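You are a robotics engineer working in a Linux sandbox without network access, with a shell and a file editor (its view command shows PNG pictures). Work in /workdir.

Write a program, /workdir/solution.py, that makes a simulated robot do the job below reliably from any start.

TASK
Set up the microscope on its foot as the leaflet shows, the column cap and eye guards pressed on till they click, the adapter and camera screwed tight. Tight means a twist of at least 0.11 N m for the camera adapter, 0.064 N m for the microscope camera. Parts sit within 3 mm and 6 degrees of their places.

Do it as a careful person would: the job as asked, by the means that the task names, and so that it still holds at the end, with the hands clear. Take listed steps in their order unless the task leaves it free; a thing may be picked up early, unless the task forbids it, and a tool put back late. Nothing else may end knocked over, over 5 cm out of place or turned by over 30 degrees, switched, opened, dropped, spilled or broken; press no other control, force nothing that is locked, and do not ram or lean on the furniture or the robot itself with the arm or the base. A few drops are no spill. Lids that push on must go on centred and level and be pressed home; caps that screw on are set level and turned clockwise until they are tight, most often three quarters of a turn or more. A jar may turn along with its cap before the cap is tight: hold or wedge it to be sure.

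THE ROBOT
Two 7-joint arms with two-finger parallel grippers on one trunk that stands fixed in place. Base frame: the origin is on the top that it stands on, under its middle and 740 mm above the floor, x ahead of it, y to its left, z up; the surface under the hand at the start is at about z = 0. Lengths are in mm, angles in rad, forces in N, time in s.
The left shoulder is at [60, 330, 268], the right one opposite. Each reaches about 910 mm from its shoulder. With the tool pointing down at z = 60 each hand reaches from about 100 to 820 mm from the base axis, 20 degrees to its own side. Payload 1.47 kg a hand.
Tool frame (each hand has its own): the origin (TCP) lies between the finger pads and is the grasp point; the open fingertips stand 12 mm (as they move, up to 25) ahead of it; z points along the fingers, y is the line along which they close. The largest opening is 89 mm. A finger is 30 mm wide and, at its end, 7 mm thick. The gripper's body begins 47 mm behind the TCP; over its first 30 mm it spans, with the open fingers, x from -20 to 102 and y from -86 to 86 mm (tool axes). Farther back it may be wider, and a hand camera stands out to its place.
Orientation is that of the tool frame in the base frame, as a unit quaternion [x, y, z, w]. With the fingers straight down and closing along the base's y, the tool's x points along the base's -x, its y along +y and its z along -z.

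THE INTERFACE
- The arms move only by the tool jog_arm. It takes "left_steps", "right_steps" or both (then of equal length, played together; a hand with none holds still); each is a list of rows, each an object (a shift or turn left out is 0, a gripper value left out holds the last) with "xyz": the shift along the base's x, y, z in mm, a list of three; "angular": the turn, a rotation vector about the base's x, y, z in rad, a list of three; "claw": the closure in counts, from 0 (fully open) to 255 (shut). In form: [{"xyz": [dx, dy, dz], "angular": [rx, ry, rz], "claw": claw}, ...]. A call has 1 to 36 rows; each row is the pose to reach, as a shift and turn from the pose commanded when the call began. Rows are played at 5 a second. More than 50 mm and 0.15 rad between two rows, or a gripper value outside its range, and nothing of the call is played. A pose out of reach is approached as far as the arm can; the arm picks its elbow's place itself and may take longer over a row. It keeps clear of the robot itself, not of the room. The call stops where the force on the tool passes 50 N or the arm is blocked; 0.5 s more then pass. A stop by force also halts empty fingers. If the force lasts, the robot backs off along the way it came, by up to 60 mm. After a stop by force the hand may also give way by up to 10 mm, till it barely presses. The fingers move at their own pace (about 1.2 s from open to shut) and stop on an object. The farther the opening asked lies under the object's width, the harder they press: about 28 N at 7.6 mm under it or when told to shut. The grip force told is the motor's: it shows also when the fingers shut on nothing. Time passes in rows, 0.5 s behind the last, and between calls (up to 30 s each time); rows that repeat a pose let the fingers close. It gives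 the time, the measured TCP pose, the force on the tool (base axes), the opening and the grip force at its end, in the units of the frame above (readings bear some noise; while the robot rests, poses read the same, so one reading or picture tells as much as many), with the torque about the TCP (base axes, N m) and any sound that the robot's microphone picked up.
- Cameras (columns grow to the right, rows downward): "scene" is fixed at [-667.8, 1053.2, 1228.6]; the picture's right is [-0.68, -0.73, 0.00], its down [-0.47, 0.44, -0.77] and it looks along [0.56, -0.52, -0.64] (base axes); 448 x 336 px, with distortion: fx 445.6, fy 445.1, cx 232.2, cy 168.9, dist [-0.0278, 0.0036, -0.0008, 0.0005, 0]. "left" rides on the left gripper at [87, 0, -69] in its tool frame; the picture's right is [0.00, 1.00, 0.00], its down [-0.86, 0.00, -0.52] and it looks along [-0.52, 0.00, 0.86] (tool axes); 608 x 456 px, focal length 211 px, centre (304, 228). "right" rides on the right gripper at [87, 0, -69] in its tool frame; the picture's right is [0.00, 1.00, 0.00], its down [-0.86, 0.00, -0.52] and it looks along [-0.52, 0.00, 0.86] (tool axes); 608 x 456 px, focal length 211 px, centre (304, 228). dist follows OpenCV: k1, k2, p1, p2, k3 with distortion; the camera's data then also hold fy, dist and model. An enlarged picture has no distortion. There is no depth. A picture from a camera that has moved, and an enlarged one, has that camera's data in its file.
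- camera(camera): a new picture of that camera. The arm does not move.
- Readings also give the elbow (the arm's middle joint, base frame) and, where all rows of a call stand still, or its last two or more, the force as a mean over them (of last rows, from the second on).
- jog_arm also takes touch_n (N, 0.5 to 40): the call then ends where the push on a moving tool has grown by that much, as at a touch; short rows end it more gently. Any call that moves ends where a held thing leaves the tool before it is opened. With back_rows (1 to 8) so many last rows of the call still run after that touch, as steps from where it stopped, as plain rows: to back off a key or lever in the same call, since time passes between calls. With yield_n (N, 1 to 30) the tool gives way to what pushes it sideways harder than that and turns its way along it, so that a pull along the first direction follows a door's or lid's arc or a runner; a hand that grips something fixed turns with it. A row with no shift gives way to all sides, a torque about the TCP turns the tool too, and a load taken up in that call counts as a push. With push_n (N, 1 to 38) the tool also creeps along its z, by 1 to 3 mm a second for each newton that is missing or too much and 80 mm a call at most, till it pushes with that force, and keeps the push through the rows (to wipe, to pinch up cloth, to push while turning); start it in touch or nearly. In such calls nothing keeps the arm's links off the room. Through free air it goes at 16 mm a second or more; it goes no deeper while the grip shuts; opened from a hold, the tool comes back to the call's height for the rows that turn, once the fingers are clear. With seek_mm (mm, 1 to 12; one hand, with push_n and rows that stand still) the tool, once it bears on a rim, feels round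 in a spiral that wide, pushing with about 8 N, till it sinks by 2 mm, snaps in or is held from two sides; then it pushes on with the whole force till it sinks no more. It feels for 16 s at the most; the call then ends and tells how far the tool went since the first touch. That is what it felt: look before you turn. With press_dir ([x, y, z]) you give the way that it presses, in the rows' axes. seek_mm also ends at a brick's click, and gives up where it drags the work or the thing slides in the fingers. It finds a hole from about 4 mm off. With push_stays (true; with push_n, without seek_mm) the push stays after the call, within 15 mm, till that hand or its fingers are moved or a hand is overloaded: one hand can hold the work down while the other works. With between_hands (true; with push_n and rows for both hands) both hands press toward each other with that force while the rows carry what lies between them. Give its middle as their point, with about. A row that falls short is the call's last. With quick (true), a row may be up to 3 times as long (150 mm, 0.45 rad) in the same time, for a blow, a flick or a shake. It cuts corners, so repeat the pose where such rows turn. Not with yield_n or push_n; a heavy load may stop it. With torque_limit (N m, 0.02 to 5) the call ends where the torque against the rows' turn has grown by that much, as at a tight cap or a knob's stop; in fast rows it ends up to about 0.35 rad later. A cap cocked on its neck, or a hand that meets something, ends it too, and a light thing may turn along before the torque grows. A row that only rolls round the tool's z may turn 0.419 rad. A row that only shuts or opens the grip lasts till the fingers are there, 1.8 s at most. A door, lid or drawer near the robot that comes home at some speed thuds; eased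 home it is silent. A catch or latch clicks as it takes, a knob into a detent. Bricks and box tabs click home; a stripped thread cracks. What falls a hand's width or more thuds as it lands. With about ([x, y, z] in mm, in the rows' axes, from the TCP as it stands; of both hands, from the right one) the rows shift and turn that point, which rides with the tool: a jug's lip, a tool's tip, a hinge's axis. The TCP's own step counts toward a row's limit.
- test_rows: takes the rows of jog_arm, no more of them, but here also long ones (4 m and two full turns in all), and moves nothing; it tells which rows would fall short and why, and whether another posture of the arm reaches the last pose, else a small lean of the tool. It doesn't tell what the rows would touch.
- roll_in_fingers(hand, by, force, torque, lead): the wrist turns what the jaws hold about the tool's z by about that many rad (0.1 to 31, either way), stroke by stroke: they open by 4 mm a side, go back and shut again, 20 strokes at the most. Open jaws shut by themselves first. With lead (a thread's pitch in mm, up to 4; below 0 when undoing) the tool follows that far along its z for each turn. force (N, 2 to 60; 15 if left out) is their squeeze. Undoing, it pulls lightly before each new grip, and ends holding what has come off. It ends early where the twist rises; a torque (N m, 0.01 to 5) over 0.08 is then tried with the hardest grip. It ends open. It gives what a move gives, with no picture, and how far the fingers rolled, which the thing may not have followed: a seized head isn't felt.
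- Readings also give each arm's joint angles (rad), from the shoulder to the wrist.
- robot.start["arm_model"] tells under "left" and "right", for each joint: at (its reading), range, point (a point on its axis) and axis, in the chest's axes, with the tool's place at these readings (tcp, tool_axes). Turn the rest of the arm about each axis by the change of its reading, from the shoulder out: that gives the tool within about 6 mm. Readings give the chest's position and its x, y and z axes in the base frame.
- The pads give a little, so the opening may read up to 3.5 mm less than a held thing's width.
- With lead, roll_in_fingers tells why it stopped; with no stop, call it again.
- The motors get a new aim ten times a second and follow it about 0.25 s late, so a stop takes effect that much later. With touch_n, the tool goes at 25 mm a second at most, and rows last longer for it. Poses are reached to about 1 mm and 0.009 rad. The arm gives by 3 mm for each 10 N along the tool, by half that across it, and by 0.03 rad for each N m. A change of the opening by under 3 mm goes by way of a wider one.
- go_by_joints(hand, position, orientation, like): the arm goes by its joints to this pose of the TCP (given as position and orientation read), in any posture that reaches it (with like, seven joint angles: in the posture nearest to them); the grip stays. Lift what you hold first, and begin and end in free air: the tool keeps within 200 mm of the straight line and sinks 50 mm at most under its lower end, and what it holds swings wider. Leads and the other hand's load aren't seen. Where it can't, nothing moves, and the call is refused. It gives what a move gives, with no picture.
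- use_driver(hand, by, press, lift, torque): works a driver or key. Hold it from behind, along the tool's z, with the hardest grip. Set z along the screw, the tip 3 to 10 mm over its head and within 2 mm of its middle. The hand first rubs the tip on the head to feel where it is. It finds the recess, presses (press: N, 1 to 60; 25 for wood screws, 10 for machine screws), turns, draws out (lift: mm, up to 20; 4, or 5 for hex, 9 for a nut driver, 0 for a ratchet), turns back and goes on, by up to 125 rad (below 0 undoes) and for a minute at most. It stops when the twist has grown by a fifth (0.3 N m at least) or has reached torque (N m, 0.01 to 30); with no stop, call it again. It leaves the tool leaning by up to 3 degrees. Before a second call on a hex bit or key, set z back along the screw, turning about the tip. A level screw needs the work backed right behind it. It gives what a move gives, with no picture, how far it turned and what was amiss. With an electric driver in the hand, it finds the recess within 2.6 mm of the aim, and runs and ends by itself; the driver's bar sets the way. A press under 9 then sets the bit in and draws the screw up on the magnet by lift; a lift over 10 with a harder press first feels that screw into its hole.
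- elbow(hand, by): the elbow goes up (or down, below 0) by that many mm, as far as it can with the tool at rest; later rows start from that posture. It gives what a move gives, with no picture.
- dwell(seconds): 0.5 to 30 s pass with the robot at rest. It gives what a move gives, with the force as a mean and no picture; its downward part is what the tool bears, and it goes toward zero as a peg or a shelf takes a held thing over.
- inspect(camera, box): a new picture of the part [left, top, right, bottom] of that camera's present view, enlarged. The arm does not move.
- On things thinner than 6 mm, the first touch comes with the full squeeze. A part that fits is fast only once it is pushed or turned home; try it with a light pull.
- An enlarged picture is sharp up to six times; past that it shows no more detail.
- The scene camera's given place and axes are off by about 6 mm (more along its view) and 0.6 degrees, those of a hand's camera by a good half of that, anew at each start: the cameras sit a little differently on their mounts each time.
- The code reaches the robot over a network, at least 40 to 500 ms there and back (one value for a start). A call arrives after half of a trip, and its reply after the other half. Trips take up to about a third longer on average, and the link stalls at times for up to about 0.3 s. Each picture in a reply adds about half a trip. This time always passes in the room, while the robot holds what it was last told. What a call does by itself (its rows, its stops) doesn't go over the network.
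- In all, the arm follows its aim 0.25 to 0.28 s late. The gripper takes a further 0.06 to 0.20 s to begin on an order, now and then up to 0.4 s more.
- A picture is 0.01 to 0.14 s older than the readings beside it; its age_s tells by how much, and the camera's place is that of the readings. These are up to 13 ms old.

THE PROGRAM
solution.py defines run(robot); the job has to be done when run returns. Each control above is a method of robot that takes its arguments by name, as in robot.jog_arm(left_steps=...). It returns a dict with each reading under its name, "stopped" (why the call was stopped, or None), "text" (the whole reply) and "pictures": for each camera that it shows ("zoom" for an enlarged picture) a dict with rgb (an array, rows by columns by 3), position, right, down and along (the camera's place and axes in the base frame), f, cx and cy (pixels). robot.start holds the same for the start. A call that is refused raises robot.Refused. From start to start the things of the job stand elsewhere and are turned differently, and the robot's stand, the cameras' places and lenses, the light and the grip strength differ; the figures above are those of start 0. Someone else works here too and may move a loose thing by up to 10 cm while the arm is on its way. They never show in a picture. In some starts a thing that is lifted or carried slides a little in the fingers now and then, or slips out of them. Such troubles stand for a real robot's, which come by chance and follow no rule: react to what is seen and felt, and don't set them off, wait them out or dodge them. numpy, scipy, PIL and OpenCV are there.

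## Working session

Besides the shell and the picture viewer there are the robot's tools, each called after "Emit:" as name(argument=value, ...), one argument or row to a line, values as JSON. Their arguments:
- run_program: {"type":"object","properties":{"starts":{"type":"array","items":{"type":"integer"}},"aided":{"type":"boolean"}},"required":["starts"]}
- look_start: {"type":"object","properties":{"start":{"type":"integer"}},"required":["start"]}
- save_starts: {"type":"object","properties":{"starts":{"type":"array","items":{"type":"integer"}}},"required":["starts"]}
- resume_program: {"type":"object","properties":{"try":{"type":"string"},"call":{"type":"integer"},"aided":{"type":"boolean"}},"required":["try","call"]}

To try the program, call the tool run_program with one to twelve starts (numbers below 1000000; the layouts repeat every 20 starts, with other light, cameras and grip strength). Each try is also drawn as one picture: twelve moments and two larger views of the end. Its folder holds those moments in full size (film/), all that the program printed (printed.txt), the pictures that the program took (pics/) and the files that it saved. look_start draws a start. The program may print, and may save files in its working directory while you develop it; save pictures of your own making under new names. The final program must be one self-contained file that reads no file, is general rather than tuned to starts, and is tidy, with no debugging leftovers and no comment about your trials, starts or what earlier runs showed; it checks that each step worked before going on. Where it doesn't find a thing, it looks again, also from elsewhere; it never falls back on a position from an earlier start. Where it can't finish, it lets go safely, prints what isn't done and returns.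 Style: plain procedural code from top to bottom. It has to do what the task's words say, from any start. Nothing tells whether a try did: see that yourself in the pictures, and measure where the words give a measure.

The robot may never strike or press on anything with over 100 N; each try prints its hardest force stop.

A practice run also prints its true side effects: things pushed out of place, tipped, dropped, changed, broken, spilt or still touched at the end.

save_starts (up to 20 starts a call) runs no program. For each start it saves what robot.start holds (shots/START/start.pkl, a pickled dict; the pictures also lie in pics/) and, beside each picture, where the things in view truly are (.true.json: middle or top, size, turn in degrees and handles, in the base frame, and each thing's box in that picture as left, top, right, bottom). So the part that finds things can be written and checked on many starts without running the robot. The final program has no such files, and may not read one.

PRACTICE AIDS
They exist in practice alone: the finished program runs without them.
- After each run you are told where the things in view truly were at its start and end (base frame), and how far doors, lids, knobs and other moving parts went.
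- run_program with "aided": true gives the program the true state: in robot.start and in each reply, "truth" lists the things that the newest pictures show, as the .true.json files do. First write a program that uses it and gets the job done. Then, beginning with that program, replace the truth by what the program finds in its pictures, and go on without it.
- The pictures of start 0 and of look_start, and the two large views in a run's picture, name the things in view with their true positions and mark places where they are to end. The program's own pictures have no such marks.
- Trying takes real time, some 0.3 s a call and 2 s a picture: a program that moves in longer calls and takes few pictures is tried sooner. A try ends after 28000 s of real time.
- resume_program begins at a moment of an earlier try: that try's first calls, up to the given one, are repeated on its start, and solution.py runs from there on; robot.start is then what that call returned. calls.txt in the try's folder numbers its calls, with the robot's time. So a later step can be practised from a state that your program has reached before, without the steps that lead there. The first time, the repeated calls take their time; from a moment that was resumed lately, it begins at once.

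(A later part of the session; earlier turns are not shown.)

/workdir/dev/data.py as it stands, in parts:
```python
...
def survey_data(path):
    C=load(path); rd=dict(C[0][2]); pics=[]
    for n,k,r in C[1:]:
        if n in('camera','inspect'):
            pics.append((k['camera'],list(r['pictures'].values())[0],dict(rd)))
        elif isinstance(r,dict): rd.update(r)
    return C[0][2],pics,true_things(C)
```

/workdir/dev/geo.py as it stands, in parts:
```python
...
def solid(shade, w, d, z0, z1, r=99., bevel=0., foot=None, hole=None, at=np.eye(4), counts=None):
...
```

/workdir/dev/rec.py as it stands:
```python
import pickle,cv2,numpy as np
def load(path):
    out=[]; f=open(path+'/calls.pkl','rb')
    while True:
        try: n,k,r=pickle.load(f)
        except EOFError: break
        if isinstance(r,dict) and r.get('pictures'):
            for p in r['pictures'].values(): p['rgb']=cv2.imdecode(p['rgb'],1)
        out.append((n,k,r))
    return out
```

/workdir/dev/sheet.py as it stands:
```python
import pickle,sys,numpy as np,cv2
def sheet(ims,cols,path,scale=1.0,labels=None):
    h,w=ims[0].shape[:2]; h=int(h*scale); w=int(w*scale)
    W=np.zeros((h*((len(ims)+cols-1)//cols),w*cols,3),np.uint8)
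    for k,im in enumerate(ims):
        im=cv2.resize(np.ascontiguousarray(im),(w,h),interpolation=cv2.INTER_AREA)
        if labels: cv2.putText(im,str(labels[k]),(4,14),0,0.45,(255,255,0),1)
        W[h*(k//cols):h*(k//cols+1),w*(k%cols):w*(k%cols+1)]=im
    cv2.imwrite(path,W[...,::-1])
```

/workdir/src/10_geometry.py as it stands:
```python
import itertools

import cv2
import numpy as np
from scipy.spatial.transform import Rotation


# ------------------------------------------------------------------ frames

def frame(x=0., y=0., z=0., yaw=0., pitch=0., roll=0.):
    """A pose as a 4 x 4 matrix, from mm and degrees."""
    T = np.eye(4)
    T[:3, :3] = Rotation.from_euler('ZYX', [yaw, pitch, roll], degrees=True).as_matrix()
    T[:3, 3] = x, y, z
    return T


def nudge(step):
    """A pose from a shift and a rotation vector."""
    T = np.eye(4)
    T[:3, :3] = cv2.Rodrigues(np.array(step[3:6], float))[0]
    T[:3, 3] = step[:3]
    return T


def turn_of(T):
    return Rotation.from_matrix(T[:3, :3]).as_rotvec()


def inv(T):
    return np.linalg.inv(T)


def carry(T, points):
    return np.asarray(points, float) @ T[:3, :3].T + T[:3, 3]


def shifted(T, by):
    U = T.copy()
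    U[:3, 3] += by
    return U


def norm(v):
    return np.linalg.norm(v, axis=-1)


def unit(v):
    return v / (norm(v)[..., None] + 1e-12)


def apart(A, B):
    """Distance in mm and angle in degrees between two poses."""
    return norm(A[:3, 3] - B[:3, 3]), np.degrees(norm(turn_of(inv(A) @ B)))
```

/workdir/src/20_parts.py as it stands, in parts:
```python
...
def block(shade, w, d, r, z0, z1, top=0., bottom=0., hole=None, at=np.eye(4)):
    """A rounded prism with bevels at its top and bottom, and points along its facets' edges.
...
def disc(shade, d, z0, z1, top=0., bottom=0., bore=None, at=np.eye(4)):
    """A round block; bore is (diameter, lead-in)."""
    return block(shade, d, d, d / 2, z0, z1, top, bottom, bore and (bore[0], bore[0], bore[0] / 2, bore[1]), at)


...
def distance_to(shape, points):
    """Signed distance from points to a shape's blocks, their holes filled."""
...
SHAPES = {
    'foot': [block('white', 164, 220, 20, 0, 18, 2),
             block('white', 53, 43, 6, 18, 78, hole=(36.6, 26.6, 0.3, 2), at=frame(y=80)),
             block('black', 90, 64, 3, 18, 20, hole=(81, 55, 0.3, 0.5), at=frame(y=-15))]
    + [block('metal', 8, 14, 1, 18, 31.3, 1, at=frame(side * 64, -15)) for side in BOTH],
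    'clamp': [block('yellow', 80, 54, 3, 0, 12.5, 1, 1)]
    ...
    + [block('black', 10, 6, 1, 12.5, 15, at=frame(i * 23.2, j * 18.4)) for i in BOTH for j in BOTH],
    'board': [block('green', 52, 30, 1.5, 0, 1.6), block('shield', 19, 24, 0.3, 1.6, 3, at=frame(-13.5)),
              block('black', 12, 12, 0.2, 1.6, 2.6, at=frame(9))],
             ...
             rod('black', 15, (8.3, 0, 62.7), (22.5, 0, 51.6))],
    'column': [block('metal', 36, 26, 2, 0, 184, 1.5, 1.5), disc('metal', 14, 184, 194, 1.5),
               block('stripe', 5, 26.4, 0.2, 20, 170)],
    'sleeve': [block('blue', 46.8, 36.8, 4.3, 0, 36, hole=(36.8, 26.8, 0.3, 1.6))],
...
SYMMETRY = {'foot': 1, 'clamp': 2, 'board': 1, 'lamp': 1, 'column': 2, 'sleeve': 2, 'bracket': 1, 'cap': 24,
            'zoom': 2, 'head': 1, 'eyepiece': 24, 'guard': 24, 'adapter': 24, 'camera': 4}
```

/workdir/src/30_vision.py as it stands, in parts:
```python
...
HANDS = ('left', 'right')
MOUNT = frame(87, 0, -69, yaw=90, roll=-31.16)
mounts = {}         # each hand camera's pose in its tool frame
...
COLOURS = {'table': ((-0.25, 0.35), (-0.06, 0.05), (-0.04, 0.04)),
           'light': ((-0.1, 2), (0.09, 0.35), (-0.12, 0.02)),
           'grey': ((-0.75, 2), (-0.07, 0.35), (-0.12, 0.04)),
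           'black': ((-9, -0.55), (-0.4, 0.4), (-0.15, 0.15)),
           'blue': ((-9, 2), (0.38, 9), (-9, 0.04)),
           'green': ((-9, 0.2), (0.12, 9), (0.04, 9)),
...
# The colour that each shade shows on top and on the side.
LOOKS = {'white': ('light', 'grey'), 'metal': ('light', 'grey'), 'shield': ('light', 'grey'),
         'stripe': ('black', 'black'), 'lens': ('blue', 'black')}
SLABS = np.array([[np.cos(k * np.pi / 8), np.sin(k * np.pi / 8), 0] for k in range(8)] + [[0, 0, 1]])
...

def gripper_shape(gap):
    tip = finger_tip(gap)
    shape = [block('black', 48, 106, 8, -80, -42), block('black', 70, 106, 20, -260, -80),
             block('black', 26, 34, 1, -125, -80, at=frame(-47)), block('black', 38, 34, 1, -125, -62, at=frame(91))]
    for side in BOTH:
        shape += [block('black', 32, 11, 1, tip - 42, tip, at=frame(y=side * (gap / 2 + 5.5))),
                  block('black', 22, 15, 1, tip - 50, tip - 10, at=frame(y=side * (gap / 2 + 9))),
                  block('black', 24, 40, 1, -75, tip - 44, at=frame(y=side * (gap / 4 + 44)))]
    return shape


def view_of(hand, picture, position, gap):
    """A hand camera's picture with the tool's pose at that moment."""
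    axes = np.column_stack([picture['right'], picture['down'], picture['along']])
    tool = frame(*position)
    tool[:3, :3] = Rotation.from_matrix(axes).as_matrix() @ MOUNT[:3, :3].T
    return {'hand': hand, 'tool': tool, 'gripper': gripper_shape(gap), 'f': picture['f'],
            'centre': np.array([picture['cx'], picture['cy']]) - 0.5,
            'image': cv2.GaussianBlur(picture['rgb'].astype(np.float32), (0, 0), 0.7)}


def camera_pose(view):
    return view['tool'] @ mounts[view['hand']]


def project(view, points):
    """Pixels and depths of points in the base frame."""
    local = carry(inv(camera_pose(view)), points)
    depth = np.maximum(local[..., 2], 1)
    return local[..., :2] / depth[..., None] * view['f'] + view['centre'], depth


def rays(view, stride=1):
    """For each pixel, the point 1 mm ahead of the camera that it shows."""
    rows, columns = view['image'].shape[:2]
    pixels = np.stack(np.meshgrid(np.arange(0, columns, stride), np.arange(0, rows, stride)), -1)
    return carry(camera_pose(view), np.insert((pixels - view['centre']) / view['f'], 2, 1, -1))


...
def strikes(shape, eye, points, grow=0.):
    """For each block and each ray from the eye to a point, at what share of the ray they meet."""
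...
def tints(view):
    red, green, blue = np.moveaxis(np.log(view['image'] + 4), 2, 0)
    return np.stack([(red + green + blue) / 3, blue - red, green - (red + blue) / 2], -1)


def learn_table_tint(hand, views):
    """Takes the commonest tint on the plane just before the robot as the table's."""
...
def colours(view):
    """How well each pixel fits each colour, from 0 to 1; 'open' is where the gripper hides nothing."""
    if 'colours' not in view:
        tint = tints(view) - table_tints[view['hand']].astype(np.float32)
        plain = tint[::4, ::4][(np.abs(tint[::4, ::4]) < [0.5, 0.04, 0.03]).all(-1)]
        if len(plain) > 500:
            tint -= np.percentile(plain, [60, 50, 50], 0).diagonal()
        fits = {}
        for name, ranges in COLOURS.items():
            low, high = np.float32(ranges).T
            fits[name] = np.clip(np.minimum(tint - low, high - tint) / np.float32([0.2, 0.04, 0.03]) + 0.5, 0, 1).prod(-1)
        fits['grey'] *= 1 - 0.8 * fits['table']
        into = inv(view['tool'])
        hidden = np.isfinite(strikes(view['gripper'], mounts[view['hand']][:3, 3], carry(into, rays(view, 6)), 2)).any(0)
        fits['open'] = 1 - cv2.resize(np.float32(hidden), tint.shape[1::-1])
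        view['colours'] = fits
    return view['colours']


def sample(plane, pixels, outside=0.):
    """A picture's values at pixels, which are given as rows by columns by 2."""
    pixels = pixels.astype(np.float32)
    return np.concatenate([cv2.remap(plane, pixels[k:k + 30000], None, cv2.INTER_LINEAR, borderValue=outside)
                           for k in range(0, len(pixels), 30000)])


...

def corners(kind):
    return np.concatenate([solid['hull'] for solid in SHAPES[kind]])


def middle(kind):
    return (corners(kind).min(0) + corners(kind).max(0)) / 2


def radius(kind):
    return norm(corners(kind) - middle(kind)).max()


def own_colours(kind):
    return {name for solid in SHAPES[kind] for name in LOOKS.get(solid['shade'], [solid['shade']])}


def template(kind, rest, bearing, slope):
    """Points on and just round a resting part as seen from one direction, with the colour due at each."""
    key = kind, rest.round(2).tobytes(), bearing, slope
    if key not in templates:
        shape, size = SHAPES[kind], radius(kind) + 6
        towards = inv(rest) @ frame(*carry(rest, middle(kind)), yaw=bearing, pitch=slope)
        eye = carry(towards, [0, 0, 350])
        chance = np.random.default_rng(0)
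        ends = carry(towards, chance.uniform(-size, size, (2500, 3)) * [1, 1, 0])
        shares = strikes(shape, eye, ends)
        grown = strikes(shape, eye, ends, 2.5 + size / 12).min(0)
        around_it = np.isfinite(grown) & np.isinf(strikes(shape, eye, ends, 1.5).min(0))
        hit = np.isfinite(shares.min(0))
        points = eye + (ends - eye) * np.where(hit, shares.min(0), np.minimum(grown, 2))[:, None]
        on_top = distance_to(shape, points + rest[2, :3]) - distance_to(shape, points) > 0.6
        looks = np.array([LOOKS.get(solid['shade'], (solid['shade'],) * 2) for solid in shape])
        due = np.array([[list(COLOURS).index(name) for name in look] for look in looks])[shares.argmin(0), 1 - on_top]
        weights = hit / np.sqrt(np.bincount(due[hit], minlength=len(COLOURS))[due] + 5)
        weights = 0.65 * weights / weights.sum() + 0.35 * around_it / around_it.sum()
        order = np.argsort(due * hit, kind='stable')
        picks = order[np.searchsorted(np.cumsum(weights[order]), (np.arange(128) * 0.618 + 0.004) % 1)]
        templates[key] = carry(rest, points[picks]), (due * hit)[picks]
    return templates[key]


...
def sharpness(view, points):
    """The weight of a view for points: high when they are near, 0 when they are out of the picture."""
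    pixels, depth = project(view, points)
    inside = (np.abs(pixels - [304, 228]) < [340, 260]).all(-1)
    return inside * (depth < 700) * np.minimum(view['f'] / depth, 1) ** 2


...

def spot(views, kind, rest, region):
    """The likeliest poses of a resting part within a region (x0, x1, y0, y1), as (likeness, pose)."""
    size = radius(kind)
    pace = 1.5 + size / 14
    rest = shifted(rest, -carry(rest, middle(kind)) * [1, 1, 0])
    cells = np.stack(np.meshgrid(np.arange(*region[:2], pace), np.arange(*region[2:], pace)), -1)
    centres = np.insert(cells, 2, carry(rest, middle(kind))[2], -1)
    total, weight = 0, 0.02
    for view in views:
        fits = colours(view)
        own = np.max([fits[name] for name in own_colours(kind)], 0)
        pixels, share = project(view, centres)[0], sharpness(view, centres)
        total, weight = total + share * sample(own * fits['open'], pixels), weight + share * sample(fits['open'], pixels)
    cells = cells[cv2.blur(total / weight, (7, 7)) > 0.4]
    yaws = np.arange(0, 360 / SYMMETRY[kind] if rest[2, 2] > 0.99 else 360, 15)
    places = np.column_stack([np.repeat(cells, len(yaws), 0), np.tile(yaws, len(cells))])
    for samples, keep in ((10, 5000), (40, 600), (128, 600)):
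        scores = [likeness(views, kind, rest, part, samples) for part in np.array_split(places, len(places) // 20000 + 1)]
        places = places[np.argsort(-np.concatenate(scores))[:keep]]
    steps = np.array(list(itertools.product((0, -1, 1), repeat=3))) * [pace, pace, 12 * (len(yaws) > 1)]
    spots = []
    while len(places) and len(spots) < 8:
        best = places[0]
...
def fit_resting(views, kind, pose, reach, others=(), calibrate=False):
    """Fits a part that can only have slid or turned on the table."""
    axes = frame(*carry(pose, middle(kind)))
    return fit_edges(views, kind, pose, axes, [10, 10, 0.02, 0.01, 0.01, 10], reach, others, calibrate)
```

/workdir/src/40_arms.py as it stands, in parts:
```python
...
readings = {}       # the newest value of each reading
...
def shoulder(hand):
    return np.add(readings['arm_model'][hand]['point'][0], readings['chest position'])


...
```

View /workdir/v/o.png

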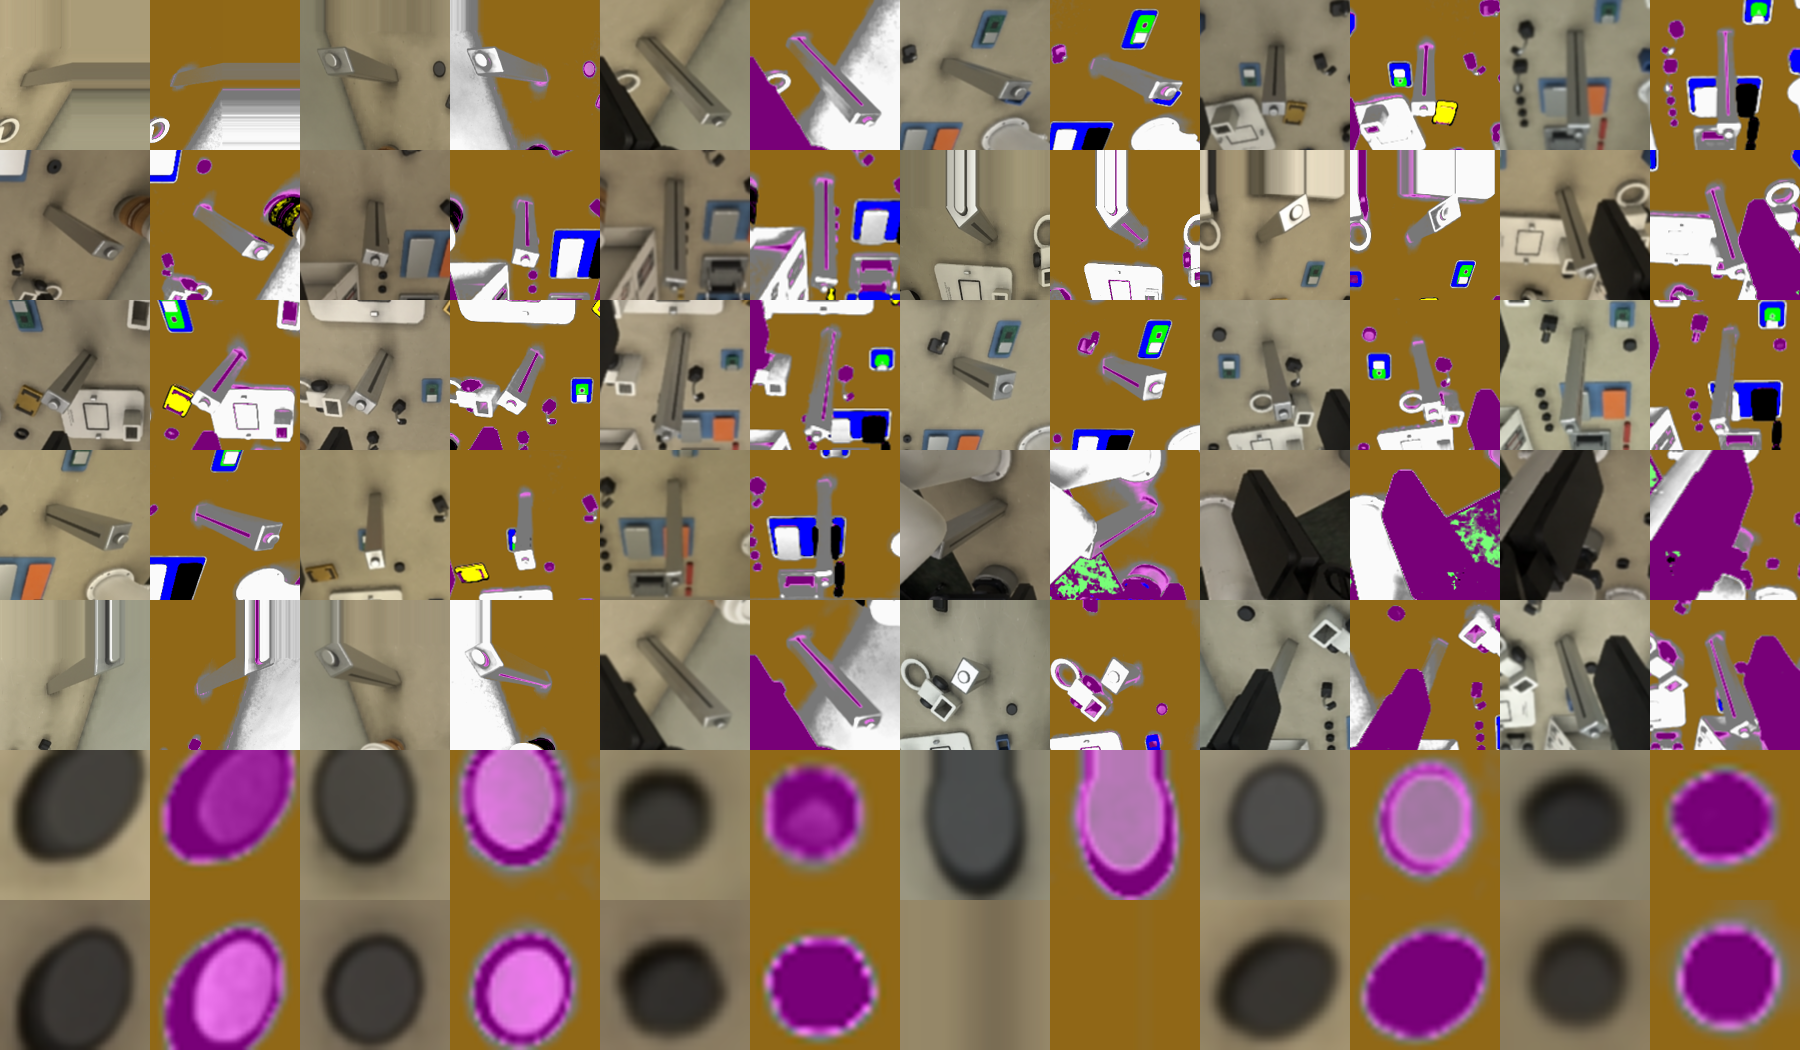

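```bash
cd /workdir && python - <<'E'
p='src/30_vision.py'; s=open(p).read()
s=s.replace("""           'light': ((-0.1, 2), (0.09, 0.35), (-0.12, 0.02)),
           'grey': ((-0.75, 2), (-0.07, 0.35), (-0.12, 0.04)),
           'black': ((-9, -0.55), (-0.4, 0.4), (-0.15, 0.15)),
""","""           'light': ((-0.2, 2), (0.09, 0.35), (-0.12, 0.02)),
           'grey': ((-0.75, 2), (-0.07, 0.35), (-0.12, 0.04)),
           'dull': ((-0.85, -0.15), (-0.07, 0.14), (-0.07, 0.04)),
           'black': ((-9, -0.52), (-0.4, 0.4), (-0.15, 0.15)),
""")
s=s.replace("'shield': ('light', 'grey'),\n         'stripe': ('black', 'black'), 'lens'","'steel': ('light', 'dull'), 'lens'")
s=s.replace("np.stack([(red + green + blue) / 3, blue","np.stack([red, blue")
s=s.replace("""        into = inv(view['tool'])
        hidden = np.isfinite(strikes(view['gripper'], mounts[view['hand']][:3, 3], carry(into, rays(view, 6)), 2)).any(0)
        fits['open'] = 1 - cv2.resize(np.float32(hidden), tint.shape[1::-1])
""","""        fits['dull'] *= 1 - 0.8 * fits['table']
        ahead, camera = rays(view, 4), camera_pose(view)
        shares = np.vstack([strikes(view['gripper'], mounts[view['hand']][:3, 3], carry(inv(view['tool']), ahead), 2),
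                            strikes(arm_bases(), camera[:3, 3], ahead)])
        fits['open'] = cv2.resize(np.float32(np.isinf(shares).all(0)), tint.shape[1::-1])
""")
s=s.replace("'open' is where the gripper hides nothing","'open' is where the robot hides nothing")
s=s.replace("def gripper_shape(gap):","@functools.cache\ndef arm_bases():\n    return [disc('white', d, 0, z, at=frame(*shoulder(hand)[:2])) for hand in HANDS for d, z in ((126, 10), (95, 330))]\n\n\n@functools.cache\ndef gripper_shape(gap):")
s=s.replace("gripper_shape(gap), 'f'","gripper_shape(round(gap)), 'f'")
s=s.replace("def corners(kind)","@functools.cache\ndef corners(kind)").replace("def middle(kind)","@functools.cache\ndef middle(kind)").replace("def radius(kind)","@functools.cache\ndef radius(kind)")
old=s[s.index("    total, weight = 0, 0.02\n"):s.index("    yaws = np.arange(0, 360 / SYM")]
s=s.replace(old,"""    own = coverage(views, own_colours(kind), centres)
    bare = cv2.blur(coverage(views, ['table'], centres * [1, 1, 0]), (int(2.6 * size / pace) | 1,) * 2)
    cells = cells[(cv2.blur(own, (9, 9)) > 0.4) & (bare > 0.08)]
""")
s=s.replace("def spot(",'''def coverage(views, names, points):
    """How far points show one of these colours, as a mean over the views that see them."""
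    total, weight = 0, 0.02
    for view in views:
        fits, pixels, share = colours(view), project(view, points)[0], sharpness(view, points)
        total = total + share * sample(np.max([fits[name] for name in names], 0) * fits['open'], pixels)
        weight = weight + share * sample(fits['open'], pixels)
    return total / weight


def spot(''')
s=s.replace("(2500, 3)","(1500, 3)")
open(p,'w').write(s)
p='src/20_parts.py'; s=open(p).read()
s=s.replace("block('shield',","block('metal',").replace("block('metal', 36, 26, 2, 0, 184, 1.5, 1.5), disc('metal', 14","block('steel', 36, 26, 2, 0, 184, 1.5, 1.5), disc('metal', 14").replace("block('stripe'","block('black'")
open(p,'w').write(s)
p='src/10_geometry.py'; s=open(p).read()
s=s.replace("import itertools","import functools\nimport itertools")
open(p,'w').write(s)
E
cat > src/50_room.py <<'E'

# ------------------------------------------------------------------ what is where

COUNTS = {'lamp': 2, 'eyepiece': 2, 'guard': 2}
things = []         # each part found: its kind, its pose and whether it is fitted
room = {}           # the table's extent, and the distance to whatever else stands there


def find_table(views):
    """Measures how far the bare table reaches; the wall rises at its far edge."""
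    xs, ys = np.arange(-200, 900, 5), np.arange(-1000, 1000, 5)
    bare = coverage(views, ['table'], np.stack(np.meshgrid(xs, ys, [0]), -1)[:, :, 0]) > 0.6
    bare = cv2.morphologyEx(np.uint8(bare), cv2.MORPH_OPEN, np.ones((5, 5)))
    xs, ys = xs[bare.sum(0) > 25], ys[bare.sum(1) > 15]
    room['table'] = np.array([xs.min(), xs.max(), ys.min(), ys.max()])


def centre_of(thing):
    return carry(thing['pose'], middle(thing['kind']))


def overlaps(thing, other):
    points = np.concatenate([solid['points'][::5] for solid in SHAPES[thing['kind']]] + [[middle(thing['kind'])]])
    return distance_to(SHAPES[other['kind']], carry(inv(other['pose']) @ thing['pose'], points)).min() < -4


def wanted(kind):
    return COUNTS.get(kind, 1) - sum(thing['kind'] == kind for thing in things)


def take_stock(views, kinds, region):
    """Adds the parts of these kinds that the views show; where two claim one spot, the better fit wins."""
    claims = []
    for kind in kinds:
        rest = frame(z=12 if kind == 'board' else 0)
        for score, pose in spot(views, kind, rest, region):
            if score > 0.58:
                pose, support = fit_resting(views, kind, pose, 4)
                claims.append((score + support / 2, support, {'kind': kind, 'pose': pose, 'fitted': False}))
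    for merit, support, thing in sorted(claims, key=lambda claim: -claim[0]):
        if support > 0.36 and wanted(thing['kind']) and not any(overlaps(thing, other) for other in things):
            things.append(thing)
            thing['merit'] = merit, support

E
cat > dev/s2.py <<'E'
from data import *
import time
for d in sorted(glob.glob('runs/011*'))[int(sys.argv[1]):int(sys.argv[2])]:
    st,pics,tr=survey_data(d); readings.update(st); things.clear()
    V=[view_of(h,p,rd[h+'_position'],rd[h+'_finger_gap']) for h,p,rd in pics]
    for h in HANDS:
        mounts[h]=MOUNT; learn_table_tint(h,[v for v in V if v['hand']==h])
    t=time.time(); find_table(V); R=room['table']
    take_stock(V,['foot'],R); fit_resting(V,'foot',things[0]['pose'],6,calibrate=True)
    take_stock(V,list(SHAPES)[1:],R); o=[]
    for th in things:
        kind,T=th['kind'],th['pose']
        e=[(norm(carry(T,middle(kind))-carry(U,middle(kind))),apart(T,U)[1]) for k,U in tr if k==kind]
        dist,ang=min(e) if e else (99,0); sy=360/SYMMETRY[kind]; ang=min(ang%sy,sy-ang%sy)
        o.append(kind[:3]+'%.2f/%.2f'%th['merit']+('' if dist<8 and ang<10 else '!(%d,%d;%d,%d)'%(*T[:2,3],dist,ang)))
    print(d[-2:],R,'%.0fs'%(time.time()-t),'MISSING',[k for k in SHAPES if wanted(k)],' '.join(o),flush=True)
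E
export OPENBLAS_NUM_THREADS=1 OMP_NUM_THREADS=1; python dev/s2.py 0 5 > /tmp/a.txt 2>&1 & python dev/s2.py 5 10 > /tmp/b.txt 2>&1; wait; cat /tmp/a.txt /tmp/b.txt
```

```text
20 [ -50  740 -435  995] 91s MISSING ['camera'] foo1.14/0.62 cap1.21/0.68 lam1.15/0.68 ada1.14/0.60 zoo1.14/0.67 lam1.14/0.64 cla1.13/0.67 bra1.12/0.65 eye1.12/0.57 sle1.11/0.57 gua1.09/0.49 hea1.09/0.61 gua1.08/0.50 eye1.06/0.53 boa1.01/0.54 col1.01/0.61
22 [-100  690 -800  995] 75s MISSING [] foo1.14/0.59 cam1.25/0.80 col1.22/0.83 cap1.19/0.66 cla1.16/0.76 zoo1.15/0.66 lam1.14/0.68 gua1.10/0.56 bra1.09/0.61 ada1.09/0.70 gua1.09/0.58 lam1.07/0.57 eye1.06/0.55 eye1.06/0.61 hea1.05/0.58 boa1.04/0.58 sle0.92/0.44
23 [ -55  740 -445  995] 61s MISSING [] foo1.05/0.40 col1.21/0.70 cap1.13/0.61 cam1.12/0.60!(489,-227;99,0) cla1.10/0.58 lam1.10/0.67 bra1.07/0.51 ada1.07/0.61 zoo1.06/0.53 gua1.05/0.56 gua1.05/0.51 sle1.04/0.43 lam1.04/0.53 hea1.03/0.48 eye1.01/0.53 eye1.00/0.46 boa0.90/0.45
Traceback (most recent call last):
  File "/workdir/dev/s2.py", line 9, in <module>
    take_stock(V,['foot'],R); fit_resting(V,'foot',things[0]['pose'],6,calibrate=True)
                                                   ~~~~~~^^^
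IndexError: list index out of range
28 [ -45  740 -800  995] 101s MISSING ['sleeve'] foo1.13/0.54 zoo1.25/0.80 cla1.22/0.75 cam1.22/0.73!(165,-414;99,0) gua1.18/0.62 lam1.17/0.71 eye1.17/0.66 hea1.16/0.68 ada1.15/0.77 gua1.12/0.60 eye1.05/0.56 col1.05/0.48 bra1.04/0.55 cap0.95/0.37!(419,66;181,3) lam0.90/0.40 boa0.87/0.41
31 [ -50  740 -855  995] 69s MISSING [] foo1.04/0.44 cam1.26/0.76!(469,-335;99,0) zoo1.22/0.81 cla1.21/0.76 cap1.20/0.70 gua1.19/0.76 col1.18/0.68 gua1.18/0.71 bra1.15/0.65 sle1.14/0.61 eye1.13/0.64 eye1.12/0.56 hea1.12/0.59 ada1.12/0.62 lam0.95/0.41 lam0.94/0.48 boa0.84/0.44
33 [-100  690 -495  995] 62s MISSING [] foo1.09/0.48 cap1.36/0.95 cam1.31/0.87 cla1.24/0.81 lam1.23/0.77 zoo1.23/0.78 sle1.22/0.67 ada1.20/0.74 eye1.19/0.67 gua1.17/0.58 bra1.16/0.70 gua1.16/0.63 lam1.14/0.71 hea1.08/0.63 boa1.04/0.55 eye1.03/0.66 col0.93/0.49!(75,218;12,23)
35 [ -50  730 -850  995] 66s MISSING [] foo1.11/0.56 lam1.24/0.83 zoo1.24/0.81 cap1.23/0.77 ada1.22/0.70 lam1.22/0.77 cam1.21/0.76!(503,-560;99,0) eye1.20/0.75 hea1.18/0.70 gua1.17/0.60 gua1.16/0.57 eye1.12/0.67 sle1.09/0.52 bra1.08/0.64 cla1.03/0.69 boa1.02/0.57 col0.91/0.51!(634,14;5,18)
36 [-160  640 -900  995] 70s MISSING [] foo1.05/0.42 cam1.27/0.81 cap1.26/0.67 zoo1.21/0.76 gua1.19/0.58 gua1.19/0.58 eye1.17/0.62 lam1.17/0.66 hea1.14/0.64 ada1.14/0.78 sle1.14/0.66 cla1.13/0.68 eye1.09/0.53 bra1.09/0.62 lam1.07/0.55 boa1.04/0.60 col1.01/0.38!(449,-55;3,36)
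```

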